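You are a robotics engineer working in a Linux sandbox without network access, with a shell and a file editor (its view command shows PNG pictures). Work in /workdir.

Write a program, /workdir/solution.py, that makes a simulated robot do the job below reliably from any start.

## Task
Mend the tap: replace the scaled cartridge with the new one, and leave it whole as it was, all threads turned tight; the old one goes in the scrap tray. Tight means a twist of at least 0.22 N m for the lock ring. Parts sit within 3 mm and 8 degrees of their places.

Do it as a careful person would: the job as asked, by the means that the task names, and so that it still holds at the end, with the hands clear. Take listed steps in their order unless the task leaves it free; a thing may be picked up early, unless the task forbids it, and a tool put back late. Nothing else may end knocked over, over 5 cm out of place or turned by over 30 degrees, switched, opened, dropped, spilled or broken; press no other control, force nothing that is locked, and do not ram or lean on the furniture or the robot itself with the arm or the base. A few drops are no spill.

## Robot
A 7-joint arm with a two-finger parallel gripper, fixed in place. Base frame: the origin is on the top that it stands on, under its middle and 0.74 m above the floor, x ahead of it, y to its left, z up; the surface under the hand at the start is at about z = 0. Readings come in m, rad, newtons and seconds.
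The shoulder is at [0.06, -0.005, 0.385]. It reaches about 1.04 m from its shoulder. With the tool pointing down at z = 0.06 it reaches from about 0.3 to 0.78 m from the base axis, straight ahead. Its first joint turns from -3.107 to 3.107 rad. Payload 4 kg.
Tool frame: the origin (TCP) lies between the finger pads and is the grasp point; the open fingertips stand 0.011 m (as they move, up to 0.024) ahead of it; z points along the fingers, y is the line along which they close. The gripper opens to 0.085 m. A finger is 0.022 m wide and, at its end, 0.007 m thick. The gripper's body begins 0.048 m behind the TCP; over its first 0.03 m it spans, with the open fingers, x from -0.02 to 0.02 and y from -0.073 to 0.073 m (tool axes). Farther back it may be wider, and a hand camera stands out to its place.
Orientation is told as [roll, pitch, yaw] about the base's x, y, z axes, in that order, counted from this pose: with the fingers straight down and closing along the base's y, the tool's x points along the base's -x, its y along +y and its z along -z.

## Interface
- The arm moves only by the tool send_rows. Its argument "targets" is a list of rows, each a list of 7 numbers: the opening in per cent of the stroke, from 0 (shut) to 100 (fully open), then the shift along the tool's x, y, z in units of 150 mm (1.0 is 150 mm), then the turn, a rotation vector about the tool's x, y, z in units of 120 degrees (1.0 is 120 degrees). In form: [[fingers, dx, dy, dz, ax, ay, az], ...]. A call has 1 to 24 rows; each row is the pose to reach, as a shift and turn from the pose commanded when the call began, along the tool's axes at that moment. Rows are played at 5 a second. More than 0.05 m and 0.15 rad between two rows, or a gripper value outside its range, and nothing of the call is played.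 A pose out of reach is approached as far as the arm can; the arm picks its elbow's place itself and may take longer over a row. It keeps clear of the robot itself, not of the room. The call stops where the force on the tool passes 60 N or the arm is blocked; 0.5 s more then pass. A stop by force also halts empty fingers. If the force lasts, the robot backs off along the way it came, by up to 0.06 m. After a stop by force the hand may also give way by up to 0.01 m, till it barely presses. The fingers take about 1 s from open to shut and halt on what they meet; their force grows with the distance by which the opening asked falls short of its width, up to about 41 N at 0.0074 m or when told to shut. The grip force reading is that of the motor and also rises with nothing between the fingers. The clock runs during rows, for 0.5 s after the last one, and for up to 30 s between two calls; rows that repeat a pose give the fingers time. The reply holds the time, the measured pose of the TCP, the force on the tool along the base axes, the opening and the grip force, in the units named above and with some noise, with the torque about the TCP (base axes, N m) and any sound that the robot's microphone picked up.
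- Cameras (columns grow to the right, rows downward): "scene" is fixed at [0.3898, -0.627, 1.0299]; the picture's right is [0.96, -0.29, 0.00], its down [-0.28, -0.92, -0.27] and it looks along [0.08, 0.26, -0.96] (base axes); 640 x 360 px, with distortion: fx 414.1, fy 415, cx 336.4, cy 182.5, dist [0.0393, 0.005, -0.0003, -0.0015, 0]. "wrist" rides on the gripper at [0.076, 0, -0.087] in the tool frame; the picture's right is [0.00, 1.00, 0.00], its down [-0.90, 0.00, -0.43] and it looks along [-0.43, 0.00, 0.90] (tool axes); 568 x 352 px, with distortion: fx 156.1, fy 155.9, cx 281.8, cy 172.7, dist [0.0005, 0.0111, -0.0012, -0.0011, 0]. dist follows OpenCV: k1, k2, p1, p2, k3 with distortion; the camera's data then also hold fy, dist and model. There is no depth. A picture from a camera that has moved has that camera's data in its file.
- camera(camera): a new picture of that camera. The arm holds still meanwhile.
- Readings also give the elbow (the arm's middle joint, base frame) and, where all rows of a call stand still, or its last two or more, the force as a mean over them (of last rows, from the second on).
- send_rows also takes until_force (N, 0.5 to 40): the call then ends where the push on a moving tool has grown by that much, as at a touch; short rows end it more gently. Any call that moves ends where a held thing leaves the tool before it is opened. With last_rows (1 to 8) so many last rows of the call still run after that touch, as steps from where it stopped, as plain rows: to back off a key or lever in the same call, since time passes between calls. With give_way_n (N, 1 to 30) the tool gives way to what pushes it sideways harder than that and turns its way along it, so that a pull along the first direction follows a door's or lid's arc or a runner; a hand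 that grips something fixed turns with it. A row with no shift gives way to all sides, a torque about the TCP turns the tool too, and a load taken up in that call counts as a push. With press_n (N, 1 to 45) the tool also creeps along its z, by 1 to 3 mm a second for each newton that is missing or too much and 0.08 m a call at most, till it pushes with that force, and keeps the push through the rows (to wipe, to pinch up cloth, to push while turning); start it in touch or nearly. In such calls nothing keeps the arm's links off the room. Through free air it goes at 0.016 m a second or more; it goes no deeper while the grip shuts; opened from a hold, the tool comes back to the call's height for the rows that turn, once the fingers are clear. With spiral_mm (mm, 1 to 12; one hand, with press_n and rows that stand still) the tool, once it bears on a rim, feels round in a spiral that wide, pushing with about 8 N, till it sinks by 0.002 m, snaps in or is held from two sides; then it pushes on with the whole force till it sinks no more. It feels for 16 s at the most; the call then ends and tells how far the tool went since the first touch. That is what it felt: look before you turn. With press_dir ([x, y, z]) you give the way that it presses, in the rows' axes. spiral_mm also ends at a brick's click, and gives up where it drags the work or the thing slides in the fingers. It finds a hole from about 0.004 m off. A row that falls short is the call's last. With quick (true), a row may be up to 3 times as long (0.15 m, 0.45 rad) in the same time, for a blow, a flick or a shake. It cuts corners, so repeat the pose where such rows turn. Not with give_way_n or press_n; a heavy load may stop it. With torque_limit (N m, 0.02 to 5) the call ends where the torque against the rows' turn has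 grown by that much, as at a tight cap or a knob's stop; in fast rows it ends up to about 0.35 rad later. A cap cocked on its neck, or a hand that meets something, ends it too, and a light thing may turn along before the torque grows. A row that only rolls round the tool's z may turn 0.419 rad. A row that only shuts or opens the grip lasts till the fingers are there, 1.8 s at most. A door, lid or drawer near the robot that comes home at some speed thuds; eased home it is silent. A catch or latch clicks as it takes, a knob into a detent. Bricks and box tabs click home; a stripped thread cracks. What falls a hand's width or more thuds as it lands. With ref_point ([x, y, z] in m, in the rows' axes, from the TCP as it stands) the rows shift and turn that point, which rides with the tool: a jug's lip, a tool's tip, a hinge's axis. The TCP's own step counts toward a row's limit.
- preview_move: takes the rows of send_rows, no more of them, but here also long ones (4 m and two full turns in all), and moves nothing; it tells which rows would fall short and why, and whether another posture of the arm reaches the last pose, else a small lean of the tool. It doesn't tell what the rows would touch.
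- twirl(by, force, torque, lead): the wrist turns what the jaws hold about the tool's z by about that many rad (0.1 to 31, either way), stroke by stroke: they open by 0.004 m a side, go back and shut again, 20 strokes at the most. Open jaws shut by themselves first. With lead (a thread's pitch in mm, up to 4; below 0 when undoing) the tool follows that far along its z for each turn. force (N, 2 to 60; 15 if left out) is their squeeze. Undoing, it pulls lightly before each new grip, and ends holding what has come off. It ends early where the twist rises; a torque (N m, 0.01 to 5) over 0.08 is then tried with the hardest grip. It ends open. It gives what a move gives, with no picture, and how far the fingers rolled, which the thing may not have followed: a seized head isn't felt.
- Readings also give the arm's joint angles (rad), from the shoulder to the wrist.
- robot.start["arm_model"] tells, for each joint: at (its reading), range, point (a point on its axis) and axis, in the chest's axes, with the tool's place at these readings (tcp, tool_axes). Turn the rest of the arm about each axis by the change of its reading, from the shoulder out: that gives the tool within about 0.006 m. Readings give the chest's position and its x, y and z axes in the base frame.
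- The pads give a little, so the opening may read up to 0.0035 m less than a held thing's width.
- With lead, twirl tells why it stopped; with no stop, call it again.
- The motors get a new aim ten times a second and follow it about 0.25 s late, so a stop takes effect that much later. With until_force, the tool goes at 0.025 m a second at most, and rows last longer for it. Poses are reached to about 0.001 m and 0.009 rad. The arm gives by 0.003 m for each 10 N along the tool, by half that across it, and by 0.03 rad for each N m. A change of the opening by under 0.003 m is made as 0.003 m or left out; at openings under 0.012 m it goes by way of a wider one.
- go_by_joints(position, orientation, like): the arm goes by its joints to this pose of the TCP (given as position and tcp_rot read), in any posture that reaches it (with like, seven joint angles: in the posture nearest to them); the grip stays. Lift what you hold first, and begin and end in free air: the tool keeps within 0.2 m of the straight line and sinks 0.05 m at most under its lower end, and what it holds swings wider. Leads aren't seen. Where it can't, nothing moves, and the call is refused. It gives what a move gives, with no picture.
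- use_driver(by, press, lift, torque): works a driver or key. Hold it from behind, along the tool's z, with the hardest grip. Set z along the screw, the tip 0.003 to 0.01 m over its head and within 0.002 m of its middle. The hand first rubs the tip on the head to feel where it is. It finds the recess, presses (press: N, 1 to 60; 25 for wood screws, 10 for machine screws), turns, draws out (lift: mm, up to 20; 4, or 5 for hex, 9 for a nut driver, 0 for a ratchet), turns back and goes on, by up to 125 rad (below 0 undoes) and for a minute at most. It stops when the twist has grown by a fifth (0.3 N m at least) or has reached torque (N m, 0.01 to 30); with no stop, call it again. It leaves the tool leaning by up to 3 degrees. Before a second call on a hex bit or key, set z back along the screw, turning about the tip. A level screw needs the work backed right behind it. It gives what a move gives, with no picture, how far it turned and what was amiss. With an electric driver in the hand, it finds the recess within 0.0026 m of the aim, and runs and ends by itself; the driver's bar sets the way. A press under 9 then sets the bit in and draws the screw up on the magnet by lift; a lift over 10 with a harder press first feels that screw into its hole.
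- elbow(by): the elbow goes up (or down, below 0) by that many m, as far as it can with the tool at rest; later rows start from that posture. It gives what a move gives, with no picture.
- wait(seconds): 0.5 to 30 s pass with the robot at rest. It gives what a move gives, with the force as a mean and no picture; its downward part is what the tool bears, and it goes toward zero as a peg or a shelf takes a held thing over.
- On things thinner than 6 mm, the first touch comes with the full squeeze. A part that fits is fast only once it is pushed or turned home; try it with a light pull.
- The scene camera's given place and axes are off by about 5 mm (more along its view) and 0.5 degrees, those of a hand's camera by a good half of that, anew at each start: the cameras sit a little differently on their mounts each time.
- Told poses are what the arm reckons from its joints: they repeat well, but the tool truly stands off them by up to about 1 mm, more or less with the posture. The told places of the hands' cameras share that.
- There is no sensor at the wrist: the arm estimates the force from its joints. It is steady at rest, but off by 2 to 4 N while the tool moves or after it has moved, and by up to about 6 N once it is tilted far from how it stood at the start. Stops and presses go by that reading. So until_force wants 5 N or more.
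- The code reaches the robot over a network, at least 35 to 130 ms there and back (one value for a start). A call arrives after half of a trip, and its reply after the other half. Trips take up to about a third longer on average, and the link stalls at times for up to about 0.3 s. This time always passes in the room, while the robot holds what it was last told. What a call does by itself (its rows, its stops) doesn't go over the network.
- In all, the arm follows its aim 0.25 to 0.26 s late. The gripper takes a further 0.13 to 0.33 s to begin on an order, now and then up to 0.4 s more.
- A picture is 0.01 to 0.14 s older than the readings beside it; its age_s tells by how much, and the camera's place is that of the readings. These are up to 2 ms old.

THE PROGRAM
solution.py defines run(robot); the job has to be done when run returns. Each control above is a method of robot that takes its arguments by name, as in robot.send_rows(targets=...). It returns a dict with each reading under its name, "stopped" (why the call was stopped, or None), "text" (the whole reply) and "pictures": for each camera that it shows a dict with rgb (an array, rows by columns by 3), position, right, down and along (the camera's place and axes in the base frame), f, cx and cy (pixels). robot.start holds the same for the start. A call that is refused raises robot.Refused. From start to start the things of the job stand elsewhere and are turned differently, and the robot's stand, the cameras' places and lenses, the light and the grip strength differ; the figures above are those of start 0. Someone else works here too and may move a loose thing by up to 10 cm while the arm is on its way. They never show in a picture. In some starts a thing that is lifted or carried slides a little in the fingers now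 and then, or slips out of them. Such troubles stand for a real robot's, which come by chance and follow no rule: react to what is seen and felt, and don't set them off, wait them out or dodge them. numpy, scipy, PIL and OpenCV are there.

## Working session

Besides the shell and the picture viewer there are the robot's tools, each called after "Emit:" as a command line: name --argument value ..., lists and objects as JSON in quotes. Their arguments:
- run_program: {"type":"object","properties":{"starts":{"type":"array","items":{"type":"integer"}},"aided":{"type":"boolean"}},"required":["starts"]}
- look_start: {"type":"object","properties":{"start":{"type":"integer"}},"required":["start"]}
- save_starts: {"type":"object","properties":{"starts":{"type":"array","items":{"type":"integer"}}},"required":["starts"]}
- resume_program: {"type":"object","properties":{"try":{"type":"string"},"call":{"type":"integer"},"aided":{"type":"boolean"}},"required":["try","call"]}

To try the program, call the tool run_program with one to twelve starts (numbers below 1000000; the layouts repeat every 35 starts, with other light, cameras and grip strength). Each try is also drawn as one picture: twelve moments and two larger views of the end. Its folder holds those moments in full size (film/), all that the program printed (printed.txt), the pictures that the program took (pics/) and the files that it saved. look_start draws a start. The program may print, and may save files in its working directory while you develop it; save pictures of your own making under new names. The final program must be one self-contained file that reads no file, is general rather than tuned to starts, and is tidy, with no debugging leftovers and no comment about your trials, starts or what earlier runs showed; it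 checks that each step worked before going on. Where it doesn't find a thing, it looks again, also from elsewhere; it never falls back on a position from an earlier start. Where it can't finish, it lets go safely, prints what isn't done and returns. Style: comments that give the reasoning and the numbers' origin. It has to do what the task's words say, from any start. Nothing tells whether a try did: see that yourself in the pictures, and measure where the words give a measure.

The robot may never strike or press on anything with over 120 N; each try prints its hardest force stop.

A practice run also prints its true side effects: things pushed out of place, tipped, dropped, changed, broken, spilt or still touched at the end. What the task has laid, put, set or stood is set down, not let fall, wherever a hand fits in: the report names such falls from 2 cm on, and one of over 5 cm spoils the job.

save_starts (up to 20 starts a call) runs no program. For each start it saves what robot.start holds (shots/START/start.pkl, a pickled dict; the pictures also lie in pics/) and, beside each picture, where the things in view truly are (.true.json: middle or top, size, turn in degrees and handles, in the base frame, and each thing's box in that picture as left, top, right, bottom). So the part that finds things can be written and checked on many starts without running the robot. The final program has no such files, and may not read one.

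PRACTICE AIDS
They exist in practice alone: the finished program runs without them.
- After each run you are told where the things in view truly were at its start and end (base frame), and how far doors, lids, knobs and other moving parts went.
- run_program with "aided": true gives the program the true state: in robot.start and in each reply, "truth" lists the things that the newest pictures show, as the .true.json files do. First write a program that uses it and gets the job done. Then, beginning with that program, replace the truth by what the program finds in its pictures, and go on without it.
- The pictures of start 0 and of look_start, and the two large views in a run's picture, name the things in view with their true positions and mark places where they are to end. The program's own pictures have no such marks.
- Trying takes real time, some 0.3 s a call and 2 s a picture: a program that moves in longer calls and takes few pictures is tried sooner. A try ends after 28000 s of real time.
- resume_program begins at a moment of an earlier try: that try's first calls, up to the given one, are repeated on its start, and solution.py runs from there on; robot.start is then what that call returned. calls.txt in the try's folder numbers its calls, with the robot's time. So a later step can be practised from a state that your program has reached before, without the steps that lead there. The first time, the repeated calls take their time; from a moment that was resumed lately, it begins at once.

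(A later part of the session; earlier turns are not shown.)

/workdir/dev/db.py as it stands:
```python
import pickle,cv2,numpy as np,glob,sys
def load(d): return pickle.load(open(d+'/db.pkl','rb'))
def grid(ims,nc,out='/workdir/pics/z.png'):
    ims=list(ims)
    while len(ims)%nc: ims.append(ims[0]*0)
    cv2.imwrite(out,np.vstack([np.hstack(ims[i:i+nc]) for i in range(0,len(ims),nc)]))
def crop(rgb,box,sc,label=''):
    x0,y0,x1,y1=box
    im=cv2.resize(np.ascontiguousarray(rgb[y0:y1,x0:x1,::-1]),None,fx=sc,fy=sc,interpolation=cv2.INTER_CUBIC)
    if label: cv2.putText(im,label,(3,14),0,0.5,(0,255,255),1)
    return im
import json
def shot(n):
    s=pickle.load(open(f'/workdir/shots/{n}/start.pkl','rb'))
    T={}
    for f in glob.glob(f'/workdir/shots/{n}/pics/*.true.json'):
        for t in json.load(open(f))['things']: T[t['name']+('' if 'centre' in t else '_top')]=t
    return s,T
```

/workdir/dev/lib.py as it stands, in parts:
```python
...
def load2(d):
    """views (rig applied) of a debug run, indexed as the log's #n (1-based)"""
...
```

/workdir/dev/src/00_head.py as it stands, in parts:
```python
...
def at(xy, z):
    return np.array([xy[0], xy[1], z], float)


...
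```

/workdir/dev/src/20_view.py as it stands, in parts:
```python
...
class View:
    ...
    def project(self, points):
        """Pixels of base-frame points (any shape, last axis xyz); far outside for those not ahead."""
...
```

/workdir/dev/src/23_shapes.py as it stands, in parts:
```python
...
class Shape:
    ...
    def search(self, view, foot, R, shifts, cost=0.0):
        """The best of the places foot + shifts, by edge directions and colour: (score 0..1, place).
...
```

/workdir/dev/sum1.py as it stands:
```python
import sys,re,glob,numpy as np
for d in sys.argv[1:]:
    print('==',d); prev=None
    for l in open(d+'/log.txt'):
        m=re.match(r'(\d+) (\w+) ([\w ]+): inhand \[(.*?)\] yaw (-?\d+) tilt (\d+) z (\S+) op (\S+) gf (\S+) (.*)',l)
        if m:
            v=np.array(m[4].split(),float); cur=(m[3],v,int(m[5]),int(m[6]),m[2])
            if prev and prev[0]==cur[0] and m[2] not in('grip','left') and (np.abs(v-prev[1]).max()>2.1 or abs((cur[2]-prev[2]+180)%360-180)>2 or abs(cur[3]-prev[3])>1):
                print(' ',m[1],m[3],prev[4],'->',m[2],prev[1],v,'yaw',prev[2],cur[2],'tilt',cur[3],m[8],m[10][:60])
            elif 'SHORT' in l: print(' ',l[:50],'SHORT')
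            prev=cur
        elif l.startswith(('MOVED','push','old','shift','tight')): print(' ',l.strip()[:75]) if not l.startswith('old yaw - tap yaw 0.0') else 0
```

Emit:
run_program --starts '[1,2,5,7,8,9,10,13,14,17,22,32]' --aided true

```text
start 1: the program ran to its end; ended at 710 s after 483 calls; force stops 0; side effects: none; picture: runs/024_start1/film.png
truly, at the start (base frame, m): mixer tap middle [0.048, -0.509, 0.083], turned -57.0 degrees; cartridge middle [0.116, -0.725, 0.043], turned 143.0 degrees; dome shroud middle [0.064, -0.534, 0.158], turned -57.0 degrees; tap lever middle [0.047, -0.507, 0.188], turned -57.0 degrees; scrap tray top [0.204, -0.664, 0.013], turned -40.0 degrees; mixer tap kit board middle [0.035, -0.492, 0.005], turned -46.0 degrees; mixer tap leaflet middle [0.341, -0.307, 0.133], turned -59.0 degrees
truly, at the end (base frame, m): mixer tap middle [0.048, -0.509, 0.083], turned -57.0 degrees; dome shroud middle [0.064, -0.535, 0.158], turned -64.0 degrees; tap lever middle [0.047, -0.507, 0.188], turned -57.0 degrees; scaled cartridge middle [0.205, -0.664, 0.047], turned -42.0 degrees; scrap tray top [0.204, -0.664, 0.013], turned -40.0 degrees; mixer tap kit board middle [0.035, -0.492, 0.005], turned -46.0 degrees; scrap tray middle [0.204, -0.664, 0.023], turned -40.0 degrees; mixer tap leaflet middle [0.341, -0.307, 0.133], turned -59.0 degrees
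The tap is mended, and the scaled cartridge stands in the tray.

start 2: the program ran to its end; ended at 706 s after 476 calls; force stops 0; side effects: none; picture: runs/024_start2/film.png
truly, at the start (base frame, m): mixer tap middle [0.098, -0.534, 0.083], turned -42.0 degrees; cartridge middle [0.058, -0.691, 0.043], turned -172.0 degrees; dome shroud middle [0.12, -0.554, 0.158], turned -42.0 degrees; tap lever middle [0.097, -0.532, 0.188], turned -42.0 degrees; scrap tray top [0.225, -0.801, 0.013], turned 13.0 degrees; mixer tap kit board middle [0.101, -0.565, 0.005], turned -46.0 degrees
truly, at the end (base frame, m): mixer tap middle [0.098, -0.534, 0.083], turned -42.0 degrees; dome shroud middle [0.12, -0.554, 0.158], turned -42.0 degrees; tap lever middle [0.096, -0.532, 0.188], turned -42.0 degrees; scaled cartridge middle [0.221, -0.801, 0.047], turned -45.0 degrees; scrap tray top [0.225, -0.8, 0.013], turned 13.0 degrees; mixer tap kit board middle [0.101, -0.565, 0.005], turned -46.0 degrees; mixer tap leaflet middle [0.361, -0.324, 0.133], turned -36.0 degrees; scrap tray middle [0.225, -0.8, 0.023], turned 13.0 degrees
The tap is mended, and the scaled cartridge stands in the tray.

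start 5: the program ran to its end; ended at 659 s after 442 calls; force stops 0; side effects: none; picture: runs/024_start5/film.png
truly, at the start (base frame, m): mixer tap middle [0.085, -0.479, 0.083], turned -53.0 degrees; cartridge middle [0.123, -0.683, 0.043], turned -79.0 degrees; dome shroud middle [0.103, -0.504, 0.158], turned -53.0 degrees; tap lever middle [0.084, -0.478, 0.188], turned -53.0 degrees; scrap tray top [0.315, -0.618, 0.013], turned 21.0 degrees; mixer tap leaflet middle [0.351, -0.296, 0.133], turned -38.0 degrees
truly, at the end (base frame, m): mixer tap middle [0.085, -0.48, 0.083], turned -54.0 degrees; dome shroud middle [0.103, -0.504, 0.158], turned -56.0 degrees; tap lever middle [0.084, -0.478, 0.188], turned -54.0 degrees; scaled cartridge middle [0.319, -0.618, 0.047], turned -45.0 degrees; scrap tray top [0.315, -0.618, 0.013], turned 21.0 degrees; mixer tap kit board middle [0.155, -0.522, 0.005], turned -45.0 degrees; scrap tray middle [0.315, -0.618, 0.023], turned 21.0 degrees; mixer tap leaflet middle [0.351, -0.296, 0.133], turned -38.0 degrees
The tap is mended, and the scaled cartridge stands in the tray.

start 7: the program ran to its end; ended at 705 s after 450 calls; force stops 0; side effects: none; picture: runs/024_start7/film.png
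truly, at the start (base frame, m): mixer tap middle [0.521, -0.047, 0.083], turned 37.0 degrees; cartridge middle [0.678, 0.034, 0.043], turned -150.0 degrees; dome shroud middle [0.545, -0.029, 0.158], turned 37.0 degrees; tap lever middle [0.519, -0.048, 0.188], turned 37.0 degrees; scrap tray top [0.765, 0.257, 0.013], turned 45.0 degrees; mixer tap leaflet middle [0.365, 0.343, 0.133], turned 48.0 degrees
truly, at the end (base frame, m): mixer tap middle [0.521, -0.047, 0.083], turned 37.0 degrees; dome shroud middle [0.545, -0.029, 0.158], turned 31.0 degrees; tap lever middle [0.519, -0.048, 0.188], turned 36.0 degrees; scaled cartridge middle [0.763, 0.261, 0.047], turned 45.0 degrees; scrap tray top [0.765, 0.257, 0.013], turned 45.0 degrees; mixer tap kit board middle [0.552, 0.017, 0.005], turned 45.0 degrees
The tap is mended, and the scaled cartridge stands in the tray.

start 8: the program ran to its end; ended at 368 s after 273 calls; force stops 0; side effects: none; picture: runs/024_start8/film.png
truly, at the start (base frame, m): mixer tap middle [0.063, -0.475, 0.083], turned -37.0 degrees; cartridge middle [0.196, -0.618, 0.043], turned -25.0 degrees; dome shroud middle [0.087, -0.493, 0.158], turned -37.0 degrees; tap lever middle [0.061, -0.474, 0.188], turned -37.0 degrees; scrap tray top [0.13, -0.742, 0.013], turned 30.0 degrees
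truly, at the end (base frame, m): mixer tap middle [0.063, -0.475, 0.083], turned -37.0 degrees; cartridge middle [0.196, -0.618, 0.043], turned -25.0 degrees; lock ring middle [0.087, -0.496, 0.167], turned 113.0 degrees; dome shroud middle [-0.224, -0.216, 0.022], turned -90.0 degrees; tap lever middle [-0.14, -0.329, 0.024], turned -134.0 degrees; scaled cartridge middle [0.086, -0.495, 0.157], turned -37.0 degrees; scrap tray top [0.13, -0.742, 0.013], turned 30.0 degrees; mixer tap kit board middle [0.045, -0.485, 0.005], turned -45.0 degrees; mixer tap leaflet middle [0.289, -0.266, 0.133], turned -33.0 degrees; scrap tray middle [0.13, -0.742, 0.023], turned 30.0 degrees
take the lock ring off: the lock ring slipped out of the fingers
take the lock ring off: the fingers missed the lock ring
take the lock ring off: the fingers missed the lock ring
take the lock ring off: the fingers missed the lock ring
take the lock ring off: the fingers missed the lock ring
Not done: take the lock ring off; put the scaled cartridge in the tray; put the new cartridge in; screw the lock ring tight; snap the shroud on; snap the lever on.

start 9: the program ran to its end; ended at 657 s after 435 calls; force stops 0; side effects: none; picture: runs/024_start9/film.png
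truly, at the start (base frame, m): mixer tap middle [0.665, -0.154, 0.083], turned 134.0 degrees; cartridge middle [0.512, -0.012, 0.043], turned 143.0 degrees; dome shroud middle [0.644, -0.132, 0.158], turned 134.0 degrees; tap lever middle [0.666, -0.156, 0.188], turned 134.0 degrees; scrap tray top [0.383, 0.134, 0.013], turned 132.0 degrees; scrap tray middle [0.383, 0.134, 0.023], turned 132.0 degrees
truly, at the end (base frame, m): mixer tap middle [0.665, -0.154, 0.083], turned 134.0 degrees; dome shroud middle [0.644, -0.132, 0.158], turned 135.0 degrees; tap lever middle [0.667, -0.155, 0.188], turned 135.0 degrees; scaled cartridge middle [0.379, 0.14, 0.047], turned 165.0 degrees; scrap tray top [0.383, 0.134, 0.013], turned 132.0 degrees; mixer tap kit board middle [0.613, -0.088, 0.005], turned 132.0 degrees; mixer tap leaflet middle [0.375, -0.29, 0.133], turned 142.0 degrees
The tap is mended, and the scaled cartridge stands in the tray.

start 10: the program ran to its end; ended at 675 s after 441 calls; force stops 0; side effects: none; picture: runs/024_start10/film.png
truly, at the start (base frame, m): mixer tap middle [0.003, -0.463, 0.083], turned -35.0 degrees; cartridge middle [0.102, -0.614, 0.043], turned -35.0 degrees; dome shroud middle [0.027, -0.481, 0.158], turned -35.0 degrees; tap lever middle [0.001, -0.462, 0.188], turned -35.0 degrees; scrap tray top [0.289, -0.733, 0.013], turned -47.0 degrees; mixer tap leaflet middle [0.364, -0.319, 0.133], turned -55.0 degrees
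truly, at the end (base frame, m): mixer tap middle [0.003, -0.464, 0.083], turned -35.0 degrees; dome shroud middle [0.027, -0.481, 0.158], turned -35.0 degrees; tap lever middle [0.001, -0.462, 0.188], turned -36.0 degrees; scaled cartridge middle [0.287, -0.735, 0.047], turned -15.0 degrees; scrap tray top [0.289, -0.733, 0.013], turned -47.0 degrees; mixer tap kit board middle [0.055, -0.514, 0.005], turned -47.0 degrees; mixer tap leaflet middle [0.364, -0.319, 0.133], turned -55.0 degrees
The tap is mended, and the scaled cartridge stands in the tray.

start 13: the program ran to its end; ended at 668 s after 446 calls; force stops 0; side effects: none; picture: runs/024_start13/film.png
truly, at the start (base frame, m): mixer tap middle [0.02, -0.563, 0.083], turned -48.0 degrees; cartridge middle [0.011, -0.732, 0.043], turned 121.0 degrees; dome shroud middle [0.041, -0.585, 0.158], turned -48.0 degrees; tap lever middle [0.019, -0.561, 0.188], turned -48.0 degrees; scrap tray top [0.246, -0.736, 0.013], turned -46.0 degrees; mixer tap leaflet middle [0.213, -0.299, 0.133], turned -37.0 degrees
truly, at the end (base frame, m): mixer tap middle [0.02, -0.563, 0.083], turned -48.0 degrees; dome shroud middle [0.04, -0.585, 0.158], turned -48.0 degrees; tap lever middle [0.019, -0.561, 0.188], turned -48.0 degrees; scaled cartridge middle [0.247, -0.736, 0.047], turned -45.0 degrees; scrap tray top [0.246, -0.736, 0.013], turned -46.0 degrees; mixer tap kit board middle [0.01, -0.519, 0.005], turned -46.0 degrees; scrap tray middle [0.246, -0.736, 0.023], turned -46.0 degrees; mixer tap leaflet middle [0.213, -0.299, 0.133], turned -37.0 degrees
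The tap is mended, and the scaled cartridge stands in the tray.

start 14: the program ran to its end; ended at 703 s after 489 calls; force stops 0; side effects: none; picture: runs/024_start14/film.png
truly, at the start (base frame, m): mixer tap middle [0.279, -0.318, 0.083], turned 13.0 degrees; cartridge middle [0.524, -0.402, 0.043], turned -120.0 degrees; dome shroud middle [0.309, -0.311, 0.158], turned 13.0 degrees; tap lever middle [0.277, -0.318, 0.188], turned 13.0 degrees; scrap tray top [0.542, -0.292, 0.013], turned 95.0 degrees; mixer tap leaflet middle [0.397, 0.031, 0.133], turned 6.0 degrees; scrap tray middle [0.542, -0.292, 0.023], turned 95.0 degrees
truly, at the end (base frame, m): mixer tap middle [0.279, -0.318, 0.083], turned 13.0 degrees; dome shroud middle [0.308, -0.311, 0.158], turned 20.0 degrees; tap lever middle [0.277, -0.317, 0.188], turned 12.0 degrees; scaled cartridge middle [0.543, -0.293, 0.047], turned 27.0 degrees; scrap tray top [0.542, -0.291, 0.013], turned 95.0 degrees; mixer tap kit board middle [0.309, -0.307, 0.005], turned 0.0 degrees; scrap tray middle [0.542, -0.291, 0.023], turned 95.0 degrees; mixer tap leaflet middle [0.397, 0.031, 0.133], turned 6.0 degrees
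The tap is mended, and the scaled cartridge stands in the tray.

start 17: the program ran to its end; ended at 337 s after 270 calls; force stops 0; side effects: none; picture: runs/024_start17/film.png
truly, at the start (base frame, m): mixer tap middle [0.335, -0.391, 0.083], turned 10.0 degrees; cartridge middle [0.603, -0.483, 0.043], turned 84.0 degrees; dome shroud middle [0.365, -0.386, 0.158], turned 10.0 degrees; tap lever middle [0.333, -0.392, 0.188], turned 10.0 degrees; scrap tray top [0.735, -0.361, 0.013], turned 1.0 degrees; mixer tap leaflet middle [0.443, -0.054, 0.133], turned 10.0 degrees
truly, at the end (base frame, m): mixer tap middle [0.335, -0.391, 0.083], turned 10.0 degrees; cartridge middle [0.603, -0.483, 0.043], turned 84.0 degrees; dome shroud middle [0.365, -0.386, 0.158], turned 10.0 degrees; tap lever middle [0.336, -0.392, 0.166], turned 12.0 degrees; scaled cartridge middle [0.365, -0.387, 0.157], turned 10.0 degrees; scrap tray top [0.735, -0.361, 0.013], turned 1.0 degrees; scrap tray middle [0.735, -0.361, 0.023], turned 1.0 degrees; mixer tap leaflet middle [0.443, -0.054, 0.133], turned 10.0 degrees; mixer tap kit board middle [0.416, -0.387, 0.005], turned 1.0 degrees
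take the lever off: the lever slipped out of the fingers
take the lever off: the lever is nowhere to be seen
take the lever off: the lever is nowhere to be seen
take the lever off: the lever is nowhere to be seen
take the lever off: the lever is nowhere to be seen
Not done: take the lever off; take the shroud off; take the lock ring off; put the scaled cartridge in the tray; put the new cartridge in; screw the lock ring tight; snap the shroud on; snap the lever on.

start 22: the program ran to its end; ended at 757 s after 506 calls; force stops 0; side effects: none; picture: runs/024_start22/film.png
truly, at the start (base frame, m): mixer tap middle [0.015, -0.539, 0.083], turned -42.0 degrees; cartridge middle [0.139, -0.678, 0.043], turned 84.0 degrees; dome shroud middle [0.037, -0.559, 0.158], turned -42.0 degrees; tap lever middle [0.013, -0.537, 0.188], turned -42.0 degrees; scrap tray top [0.261, -0.7, 0.013], turned -53.0 degrees
truly, at the end (base frame, m): mixer tap middle [0.015, -0.539, 0.083], turned -42.0 degrees; dome shroud middle [0.037, -0.559, 0.158], turned -41.0 degrees; tap lever middle [0.013, -0.537, 0.188], turned -42.0 degrees; scaled cartridge middle [0.26, -0.704, 0.047], turned -15.0 degrees; scrap tray top [0.261, -0.7, 0.013], turned -53.0 degrees; mixer tap kit board middle [0.061, -0.528, 0.005], turned -46.0 degrees; scrap tray middle [0.261, -0.7, 0.023], turned -53.0 degrees; mixer tap leaflet middle [0.362, -0.362, 0.133], turned -39.0 degrees
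The tap is mended, and the scaled cartridge stands in the tray.

start 32: the program ran to its end; ended at 727 s after 499 calls; force stops 0; side effects: none; picture: runs/024_start32/film.png
truly, at the start (base frame, m): mixer tap middle [0.163, -0.541, 0.083], turned -73.0 degrees; cartridge middle [0.318, -0.669, 0.043], turned -78.0 degrees; dome shroud middle [0.172, -0.569, 0.158], turned -73.0 degrees; tap lever middle [0.163, -0.539, 0.188], turned -73.0 degrees; scrap tray top [0.393, -0.745, 0.013], turned -45.0 degrees; mixer tap kit board middle [0.152, -0.534, 0.005], turned -45.0 degrees
truly, at the end (base frame, m): mixer tap middle [0.163, -0.541, 0.083], turned -73.0 degrees; dome shroud middle [0.172, -0.57, 0.158], turned -73.0 degrees; tap lever middle [0.164, -0.539, 0.188], turned -75.0 degrees; scaled cartridge middle [0.397, -0.744, 0.047], turned -55.0 degrees; scrap tray top [0.393, -0.745, 0.013], turned -45.0 degrees; mixer tap kit board middle [0.152, -0.534, 0.005], turned -45.0 degrees; scrap tray middle [0.393, -0.745, 0.023], turned -45.0 degrees; mixer tap leaflet middle [0.446, -0.346, 0.133], turned -52.0 degrees
take the shroud off: the shroud slipped out of the fingers
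snap the shroud on: the shroud slipped out of the fingers
snap the shroud on: the shroud slipped out of the fingers
The tap is mended, and the scaled cartridge stands in the tray.
```

```bash
cd /workdir && echo 8; sed -n '/STEP take the lock/,$p' runs/024_start8/log.txt | grep -v plinth | cut -c1-170 | sed -n 8,40p; echo 17; sed -n '/STEP take the lever/,$p' runs/024_start17/log.txt | cut -c1-170 | head -20; echo 32; grep -B7 -A9 "slipped" runs/024_start32/log.txt | grep -v plinth | cut -c1-170; grep -c "!stopped" runs/024*/log.txt | tr '\n' ' '
```

```text
8
184 #16 grip lock ring 0.0485 41.5
191 #16 pull 0.0 0.0485
201 #16 grip lock ring 0.0479 42.3
207 #16 pull 0.0 0.0479
221 #16 grip lock ring 0.0473 41.3
228 #16 pull 2.9 0.0473
231 #16   !stopped stopped in row 7: the held thing left the tool; the commanded pose is now the measured one
231 #16 PRINT take the lock ring off: the lock ring slipped out of the fingers
233 #16 examine lock ring
238 #17       truth lock ring [0.087, -0.496, 0.167] 106.0 21
238 #17       truth dome shroud [-0.224, -0.215, 0.022] -90.0 0
238 #17       truth scaled cartridge [0.085, -0.494, 0.157] -37.0 0
240 #18 measure 0.75 0.55 0.59 [ 0.9177 -5.8348] 0.1608
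240 #18 STEP take the lock ring off
240 #18 examine lock ring
243 #20 measure 0.71 0.56 0.51 [ 0.7838 -5.1892] 0.1612
261 #20 grip lock ring 0.0352 37.8
264 #20 PRINT take the lock ring off: the fingers missed the lock ring
266 #20 examine lock ring
270 #21       truth lock ring [0.087, -0.496, 0.167] 104.0 21
270 #21       truth dome shroud [-0.224, -0.216, 0.022] -90.0 0
270 #21       truth scaled cartridge [0.086, -0.494, 0.157] -38.0 0
273 #22 measure 0.73 0.61 0.49 [ 0.1018 -5.2506] 0.1608
273 #22 STEP take the lock ring off
273 #22 examine lock ring
276 #24 measure 0.79 0.62 0.56 [ 0.2751 -5.9004] 0.1613
291 #24 grip lock ring 0.034 42.9
294 #24 PRINT take the lock ring off: the fingers missed the lock ring
296 #24 examine lock ring
300 #25       truth lock ring [0.087, -0.496, 0.167] 107.0 23
300 #25       truth scaled cartridge [0.086, -0.495, 0.157] -38.0 0
303 #26 measure 0.78 0.59 0.45 [ 0.1911 -5.037 ] 0.1598
303 #26 STEP take the lock ring off
17
43 #10 STEP take the lever off
43 #10 examine lever
48 #12 plinth [0.0639 0.7504 0.0347]
48 #12 measure 0.39 0.59 0.89 [-0.2424  0.3414] 0.1725
61 #12 grip lever 0.0465 43.5
63 #12   !heard: pop
64 #12   !stopped stopped in row 4: the held thing left the tool; the commanded pose is now the measured one
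64 #12 PRINT take the lever off: the lever slipped out of the fingers
66 #12 examine lever
70 #13       truth lock ring [0.365, -0.386, 0.155] 10.0 0
70 #13       truth tap lever [0.336, -0.392, 0.166] 12.0 72
70 #13       truth scaled cartridge [0.365, -0.387, 0.157] 10.0 0
72 #14 plinth [0.5229 0.3901 0.6416]
72 #14 measure 0.31 0.19 0.33 [-2.7156  1.4628] 0.178
74 #15 spot lever [ 0.2478 -0.3575  0.0537] 0.36 0.24
76 #16 spot lever [ 0.4018 -0.3279  0.0537] 0.4 0.26
78 #17 spot lever [ 0.431  -0.3285  0.0537] 0.32 0.3
82 #18 spot lever [ 0.2043 -0.352   0.009 ] 0.31 0.29
87 #19 spot lever [ 0.7065 -0.32    0.013 ] 0.33 0.25
92 #20 spot lever [ 0.248  -0.3579  0.0537] 0.38 0.25
32
71 #14 measure 0.55 0.45 0.47 [0.067  0.3599] 0.1443
79 #14 grip shroud 0.0544 29.5
81 #14   !heard: pop
83 #14 off shroud ['pop', 'pop']
83 #14 park shroud [-0.1503 -0.3007  0.009 ] room 0.053203652816902015
87 #14   !stopped stopped in row 10: the held thing left the tool; the commanded pose is now the measured one
87 #14   !heard: thud
87 #14 PRINT take the shroud off: the shroud slipped out of the fingers
92 #15       truth dome shroud [-0.08, -0.423, 0.022] -112.0 0
92 #15 spot shroud [-0.0801 -0.4234  0.009 ] 0.77 0.75
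92 #15 STEP take the shroud off
92 #15 STEP take the lock ring off
92 #15 examine lock ring
98 #17 measure 0.9 0.72 0.74 [-0.0133 -0.2969] 0.1483
119 #17 grip lock ring 0.0473 29.4
139 #17 grip lock ring 0.0481 30.1
--
544 #37 fetch shroud twist -180.0 lean 0.0 winding -0.20965273920706862
546 #38 again shroud 0.76 [0. 0. 0.]
546 #38    joint [ 0.1918  0.1146 -0.4986] [-0.0806 -0.4236  0.0085] 0.66
554 #39 again shroud 0.79 [0. 0. 0.]
554 #39    joint [ 0.0874 -0.0178  0.1943] [-0.0806 -0.4237  0.0087] 0.69
561 #39 grip shroud 0.0556 29.7
563 #39   !stopped stopped in row 8: the held thing left the tool; the commanded pose is now the measured one
563 #39 PRINT snap the shroud on: the shroud slipped out of the fingers
570 #40       truth dome shroud [-0.08, -0.423, 0.022] -119.0 0
570 #40 spot shroud [-0.0798 -0.4231  0.009 ] 0.78 0.74
570 #40 STEP snap the shroud on
574 #41 spot shroud [-0.0812 -0.4234  0.009 ] 0.72 0.58
574 #41 fetch shroud twist -180.0 lean 0.0 winding -0.20876656421375106
576 #42 again shroud 0.77 [ 1. -1.  0.]
576 #42    joint [ 0.2807  0.1162 -1.1688] [-0.0809 -0.4233  0.0078] 0.67
584 #43 again shroud 0.78 [0. 0. 0.]
584 #43    joint [0.0852 0.0225 0.6992] [-0.0808 -0.4233  0.0085] 0.7
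591 #43 grip shroud 0.0548 29.3
594 #43   !stopped stopped in row 4: the held thing left the tool; the commanded pose is now the measured one
594 #43 PRINT snap the shroud on: the shroud slipped out of the fingers
600 #44       truth dome shroud [-0.082, -0.424, 0.022] -121.0 0
600 #44 spot shroud [-0.0816 -0.4243  0.009 ] 0.78 0.8
600 #44 STEP snap the shroud on
604 #45 spot shroud [-0.0826 -0.4246  0.009 ] 0.74 0.64
604 #45 fetch shroud twist -180.0 lean 0.0 winding -0.20454254580803966
607 #46 again shroud 0.76 [0. 0. 0.]
607 #46    joint [ 0.2153  0.1574 -0.7472] [-0.0824 -0.4244  0.0082] 0.7
611 #47 again shroud 0.77 [0. 0. 0.]
611 #47    joint [ 0.1092 -0.0009  0.5366] [-0.0823 -0.4244  0.0088] 0.69
runs/024_start1/log.txt:0 runs/024_start10/log.txt:0 runs/024_start13/log.txt:0 runs/024_start14/log.txt:0 runs/024_start17/log.txt:1 runs/024_start2/log.txt:1 runs/024_start22/log.txt:0 runs/024_start32/log.txt:4 runs/024_start5/log.txt:0 runs/024_start7/log.txt:0 runs/024_start8/log.txt:1 runs/024_start9/log.txt:1 
```

```bash
cd /workdir && cat > /tmp/a.py <<'E'
exec(open('/workdir/dev/lib.py').read())
import re
ims=[]
for s in (8,17,32):
    d=f'runs/024_start{s}'; V,D=load2(d)
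    for m in re.finditer(r'#(\d+) PRINT.*slipped',open(d+'/log.txt').read()):
        i=int(m[1])
        for k in (i+1,i+2):
            v=V[k]; c=v.project(at(D['tap'],.17)).round().astype(int); x0,y0=np.clip(c-65,0,[438,222])
            ims.append(crop(v.P['rgb'],(x0,y0,x0+130,y0+130),2.4,f'{s} #{k}'))
grid(ims,4)
E
python3 /tmp/a.py
```

```text
(no output)
```

View /workdir/pics/z.png

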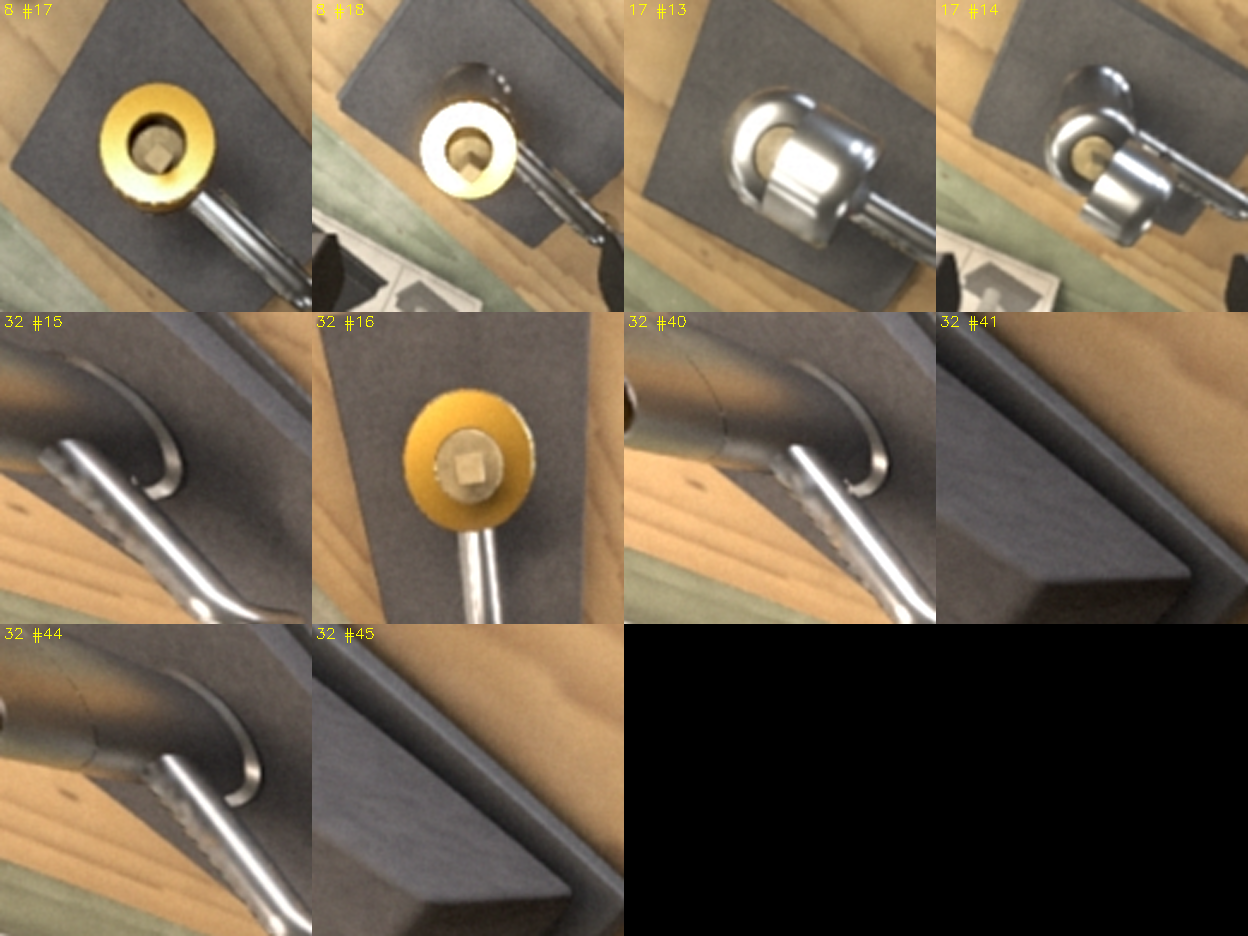

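```bash
cd /workdir && cat > dev/sum2.py <<'E'
import sys,re
for d in sys.argv[1:]:
    o=[]; step=''
    for l in open(d+'/log.txt'):
        w=l.split()
        if len(w)<3 or not w[1].startswith('#'): o.append(l.strip()); continue
        t=' '.join(w[2:]); num=lambda s:[float(x) for x in re.findall(r'-?\d+\.?\d*(?:e-?\d+)?',s)]
        nm=lambda: re.search('lever|shroud|ring|new|scaled',t)[0][:3]
        if t.startswith('!stopped'): o.append(f'STOP[{w[1]} {t[20:62]}]')
        elif t.startswith('!short'): o.append('SHORT'+w[1])
        elif t.startswith('!heard') and not re.search('pop|snap',t): o.append(t[8:].upper())
        elif t.startswith('PRINT') and 'mended' not in t: o.append('<'+t[6:].split(': ')[-1][:50]+'>')
        elif t.startswith('stand'):
            if abs(num(t)[-1])>2 or 'False' in t: o.append(f'stand {nm()} {num(t)[-1]}')
        elif t.startswith('regard'):
            n=num(t)
            if n[1]<.45 or abs(n[2])>1 or abs(n[4])>2 or abs(n[6])>1.5 or abs(n[7])>2.5: o.append(f'reg{w[1]} {nm()} sh{n[1]} x{n[2]:.1f} z{n[4]:.1f} p{n[6]:.1f} y{n[7]:.1f}')
        elif t.startswith('lower'):
            n=num(t)
            if abs(n[3])>2.5 or n[0] or n[1] or 'False' in t: o.append(f'low {nm()} ({n[0]},{n[1]}) {n[3]}')
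        elif t.startswith('pointer'):
            if num(t)[0]<.35: o.append(f'pointer{w[1]} {num(t)[0]}')
        elif t.startswith('again'):
            n=num(t)
            if n[0]<.5 or max(map(abs,n[1:]))>2.5: o.append(f'again{w[1]} {nm()} {n}')
        elif t.startswith('fetch'):
            n=num(t)
            if n[1]: o.append(f'lean {nm()} {n[1]}')
        elif t.startswith('measure'):
            n=num(t)
            if max(n[:2])<.42 or n[2]<.45 or (max(abs(n[3]),abs(n[4]))>1 and step!='shr'): o.append(f'meas{w[1]} {step} {n[:3]} {n[3]:.1f},{n[4]:.1f}')
        elif t.startswith('examine'): step=nm()
        elif t.startswith('plinth'):
            if 'None' in t or max(map(abs,num(t)[:2]))>2.5: o.append(w[1]+t[:30])
        elif t.startswith('nip'):
            n=num(t); o.append(f'nip{len(n)}:{sum(n[-3:])/3:.2f}')
        elif t.startswith('press'):
            if 'snap' not in t or abs(num(t)[0])>1.2: o.append(f'press {nm()} {num(t)[0]} {"snap" in t}')
        elif t.startswith('spot'):
            n=num(t)
            if n[3]<.56 or n[4]<.48: o.append(f'spot{w[1]} {nm()} {n[3]} {n[4]}')
        elif t.startswith('cal') and num(t)[-1]>.25: o.append('cal %.2f'%num(t)[-1])
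        elif t.startswith(('glimpse','survey')) and ('None' in t or (t[0]=='s' and num(t)[-1]<.1)): o.append(t[:7]+'?')
        elif t.startswith('END'): o.append(w[0]+'s')
    print(d.split('start')[1],'|','; '.join(o)[:int(__import__('os').environ.get('W',700))])
E
python3 dev/sum2.py runs/024*
```

```text
1 | stand sca 2.4; lean new 0.3; again#29 rin [0.06, -19.0, 6.0, 0.0]; nip18:0.08; nip3:0.60; reg#42 shr sh0.64 x-0.4 z-2.5 p-0.1 y0.0; 710s
10 | nip6:0.65; 675s
13 | spot#8 new 0.23 0.4; spot#9 new 0.21 0.2; spot#10 new 0.19 0.14; spot#11 new 0.21 0.14; spot#12 new 0.18 0.15; spot#13 new 0.17 0.14; spot#14 new 0.19 0.1; lean new 0.3; nip3:0.83; 668s
14 | again#29 rin [0.11, -14.0, 18.0, 0.0]; spot#30 rin 0.39 0.33; lean rin 0.15; nip18:0.04; nip18:0.04; nip3:0.58; 703s
17 | spot#10 new 0.55 0.75; STOP[#12 row 4: the held thing left the tool; the c]; <the lever slipped out of the fingers>; meas#14 lev [0.31, 0.19, 0.33] -2.7,1.5; spot#15 lev 0.36 0.24; spot#16 lev 0.4 0.26; spot#17 lev 0.32 0.3; spot#18 lev 0.31 0.29; spot#19 lev 0.33 0.25; spot#20 lev 0.38 0.25; spot#21 lev 0.35 0.28; spot#22 lev 0.31 0.32; spot#23 lev 0.39 0.2; spot#24 lev 0.37 0.25; spot#25 lev 0.36 0.26; spot#26 lev 0.39 0.19; spot#27 lev 0.31 0.21; spot#28 lev 0.28 0.31; spot#29 lev 0.37 0.22; <the lever is nowhere to be seen>; meas#31 lev [0.29, 0.17, 0.31] -2.6,1.3; spot#32 lev 0.37 0.26; spot#33 lev 0.41 0.29; spot#34 lev 0.32 0.36; spot#35 lev 0.3 0.36; spot#36 lev 0.33 0.17; spot#37 le
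2 | spot#8 new 0.18 0.13; spot#9 new 0.15 0.19; lean new 0.15; nip18:0.14; nip3:0.56; press shr -2.9 True; STOP[#43 row 3: the held thing left the tool; the c]; 706s
22 | spot#14 shr 0.55 0.6; nip18:-0.03; nip18:0.04; nip12:0.63; spot#36 shr 0.48 0.62; spot#38 shr 0.5 0.59; spot#40 shr 0.52 0.62; low lev (0.0,0.0) 4.5; low lev (1.0,0.0) -0.1; 757s
32 | spot#8 new 0.47 0.74; STOP[#14 row 10: the held thing left the tool; the ]; THUD; <the shroud slipped out of the fingers>; lean new 0.15; nip10:0.65; STOP[#39 row 8: the held thing left the tool; the c]; <the shroud slipped out of the fingers>; STOP[#43 row 4: the held thing left the tool; the c]; <the shroud slipped out of the fingers>; reg#48 shr sh0.74 x-0.1 z-5.7 p-0.0 y-0.0; STOP[#50 row 3: the held thing left the tool; the c]; reg#54 lev sh0.87 x-0.2 z0.3 p-0.0 y2.6; 727s
5 | lean new 0.15; nip14:0.57; 659s
7 | reg#25 new sh0.68 x0.2 z-3.7 p-0.3 y0.0; nip18:0.07; nip5:0.57; meas#41 shr [0.39, 0.4, 0.6] 0.5,-0.5; 705s
8 | STOP[#16 row 7: the held thing left the tool; the c]; <the lock ring slipped out of the fingers>; meas#18 rin [0.75, 0.55, 0.59] 0.9,-5.8; meas#20 rin [0.71, 0.56, 0.51] 0.8,-5.2; <the fingers missed the lock ring>; meas#22 rin [0.73, 0.61, 0.49] 0.1,-5.3; meas#24 rin [0.79, 0.62, 0.56] 0.3,-5.9; <the fingers missed the lock ring>; meas#26 rin [0.78, 0.59, 0.45] 0.2,-5.0; meas#28 rin [0.83, 0.6, 0.54] 0.3,-6.3; <the fingers missed the lock ring>; meas#30 rin [0.78, 0.59, 0.48] 0.3,-5.4; meas#32 rin [0.83, 0.58, 0.61] 0.5,-6.3; <the fingers missed the lock ring>; <take the lock ring off; put the scaled cartridge i>; 368s
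9 | survey ?; nip18:-0.03; nip6:0.61; STOP[#42 row 3: the held thing left the tool; the c]; 657s
```

```bash
cd /workdir && python3 dev/sum1.py runs/022* | grep -v "push\|tight\|shift\|old\|MOVED\|touch\|-> down\|-> lost\|LOST" | cut -c1-130; grep -B3 -A3 "press shroud" runs/024_start2/log.txt | cut -c1-150; grep -A1 "press shroud" runs/024_start9/log.txt runs/024_start32/log.txt | cut -c1-150; sed -n '1,3p' runs/024_start17/calls.txt | cut -c1-200
```

```text
== runs/022_start1
  212 lock ring over -> low [ 0. -0. 14.] [-0.  0. 15.] yaw -113 -116 tilt 0 0.0475 []  
  241 scaled cartridge clear -> up [-0. -0. 30.] [-1.  1. 33.] yaw -147 -146 tilt 0 0.0238 []  
  276 cartridge grip -> up [-10.   0.  28.] [-68.  -6. 182.] yaw 49 72 tilt 0 0.0 [] 5: the held thing left the tool; the commande
  280 cartridge up -> over [-68.  -6. 182.] [-107. -586.  194.] yaw 72 125 tilt 0 0.0 []  
  282 cartridge over -> low [-107. -586.  194.] [ -44. -586.   29.] yaw 125 125 tilt 0 0.0 []  
== runs/022_start11
  39 tap lever over -> low [-1. -0. 11.] [-1.  0. 12.] yaw 180 -179 tilt 3 0.0463 []  
  67 dome shroud up -> over [-0.  0. 10.] [ 0. -0.  9.] yaw -124 -118 tilt 0 0.0552 []  
  291 cartridge over -> above [ 1.  0. 41.] [ 0.  0. 44.] yaw -90 -90 tilt 0 0.0088 []  
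  517 tap lever up -> over [-0.  0. 10.] [-1.  0. 12.] yaw 180 179 tilt 3 0.0463 []  
== runs/022_start12
== runs/022_start15
  57 dome shroud up -> over [ 1. -0. 10.] [1. 0. 9.] yaw -124 -118 tilt 1 0.0552 []  
== runs/022_start18
== runs/022_start2
== runs/022_start21
== runs/022_start25
== runs/022_start3
== runs/022_start32
  561 tap lever grip -> up [-0. -1. 11.] [ 1. -1. 13.] yaw -179 -179 tilt 3 0.0468 []  
== runs/022_start4
== runs/022_start6
  67 dome shroud over -> low [ 1. -0. 10.] [ 0.  1. 10.] yaw -140 -136 tilt 0 0.0549 []  
  228 scaled cartridge grip -> pulled [-6.  0. 30.] [-7.  1. 36.] yaw -140 -144 tilt 0 0.0236 []  
  270 low cartridge: inhand [-10.  -0.  28.] yaw 22  SHORT
  298 cartridge grip -> up [-0.  0. 55.] [ -3.  -2. 233.] yaw -86 -86 tilt 90 0.0 []  
  305 cartridge up -> over [ -3.  -2. 233.] [ 15. 406. 234.] yaw -86 6 tilt 90 0.0 []  
  309 cartridge over -> above [ 15. 406. 234.] [ 13. 408. 208.] yaw 6 6 tilt 90 0.0 []  
637 #43 plinth [ 0.1522 -0.6434  0.8593]
637 #43 measure 0.44 0.44 0.55 [ 0.2416 -0.1654] 0.1457
648 #43   !heard: snap
648 #43 press shroud -2.9 [-1.0, 6.2, 24.7] ['snap']
649 #43   !stopped stopped in row 3: the held thing left the tool; the commanded pose is now the measured one
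649 #43 STEP snap the lever on
655 #44       truth dome shroud [0.12, -0.554, 0.158] -42.0 0
runs/024_start9/log.txt:586 #42 press shroud -0.5 [-7.0, 2.6, 27.6] ['snap']
runs/024_start9/log.txt-587 #42   !stopped stopped in row 3: the held thing left the tool; the commanded pose is now the measured one
--
runs/024_start32/log.txt:655 #50 press shroud -0.8 [-0.4, 5.3, 24.9] ['snap']
runs/024_start32/log.txt-656 #50   !stopped stopped in row 3: the held thing left the tool; the commanded pose is now the measured one
1 6.1 s send_rows
2 8.4 s send_rows
3 9.2 s send_rows
```

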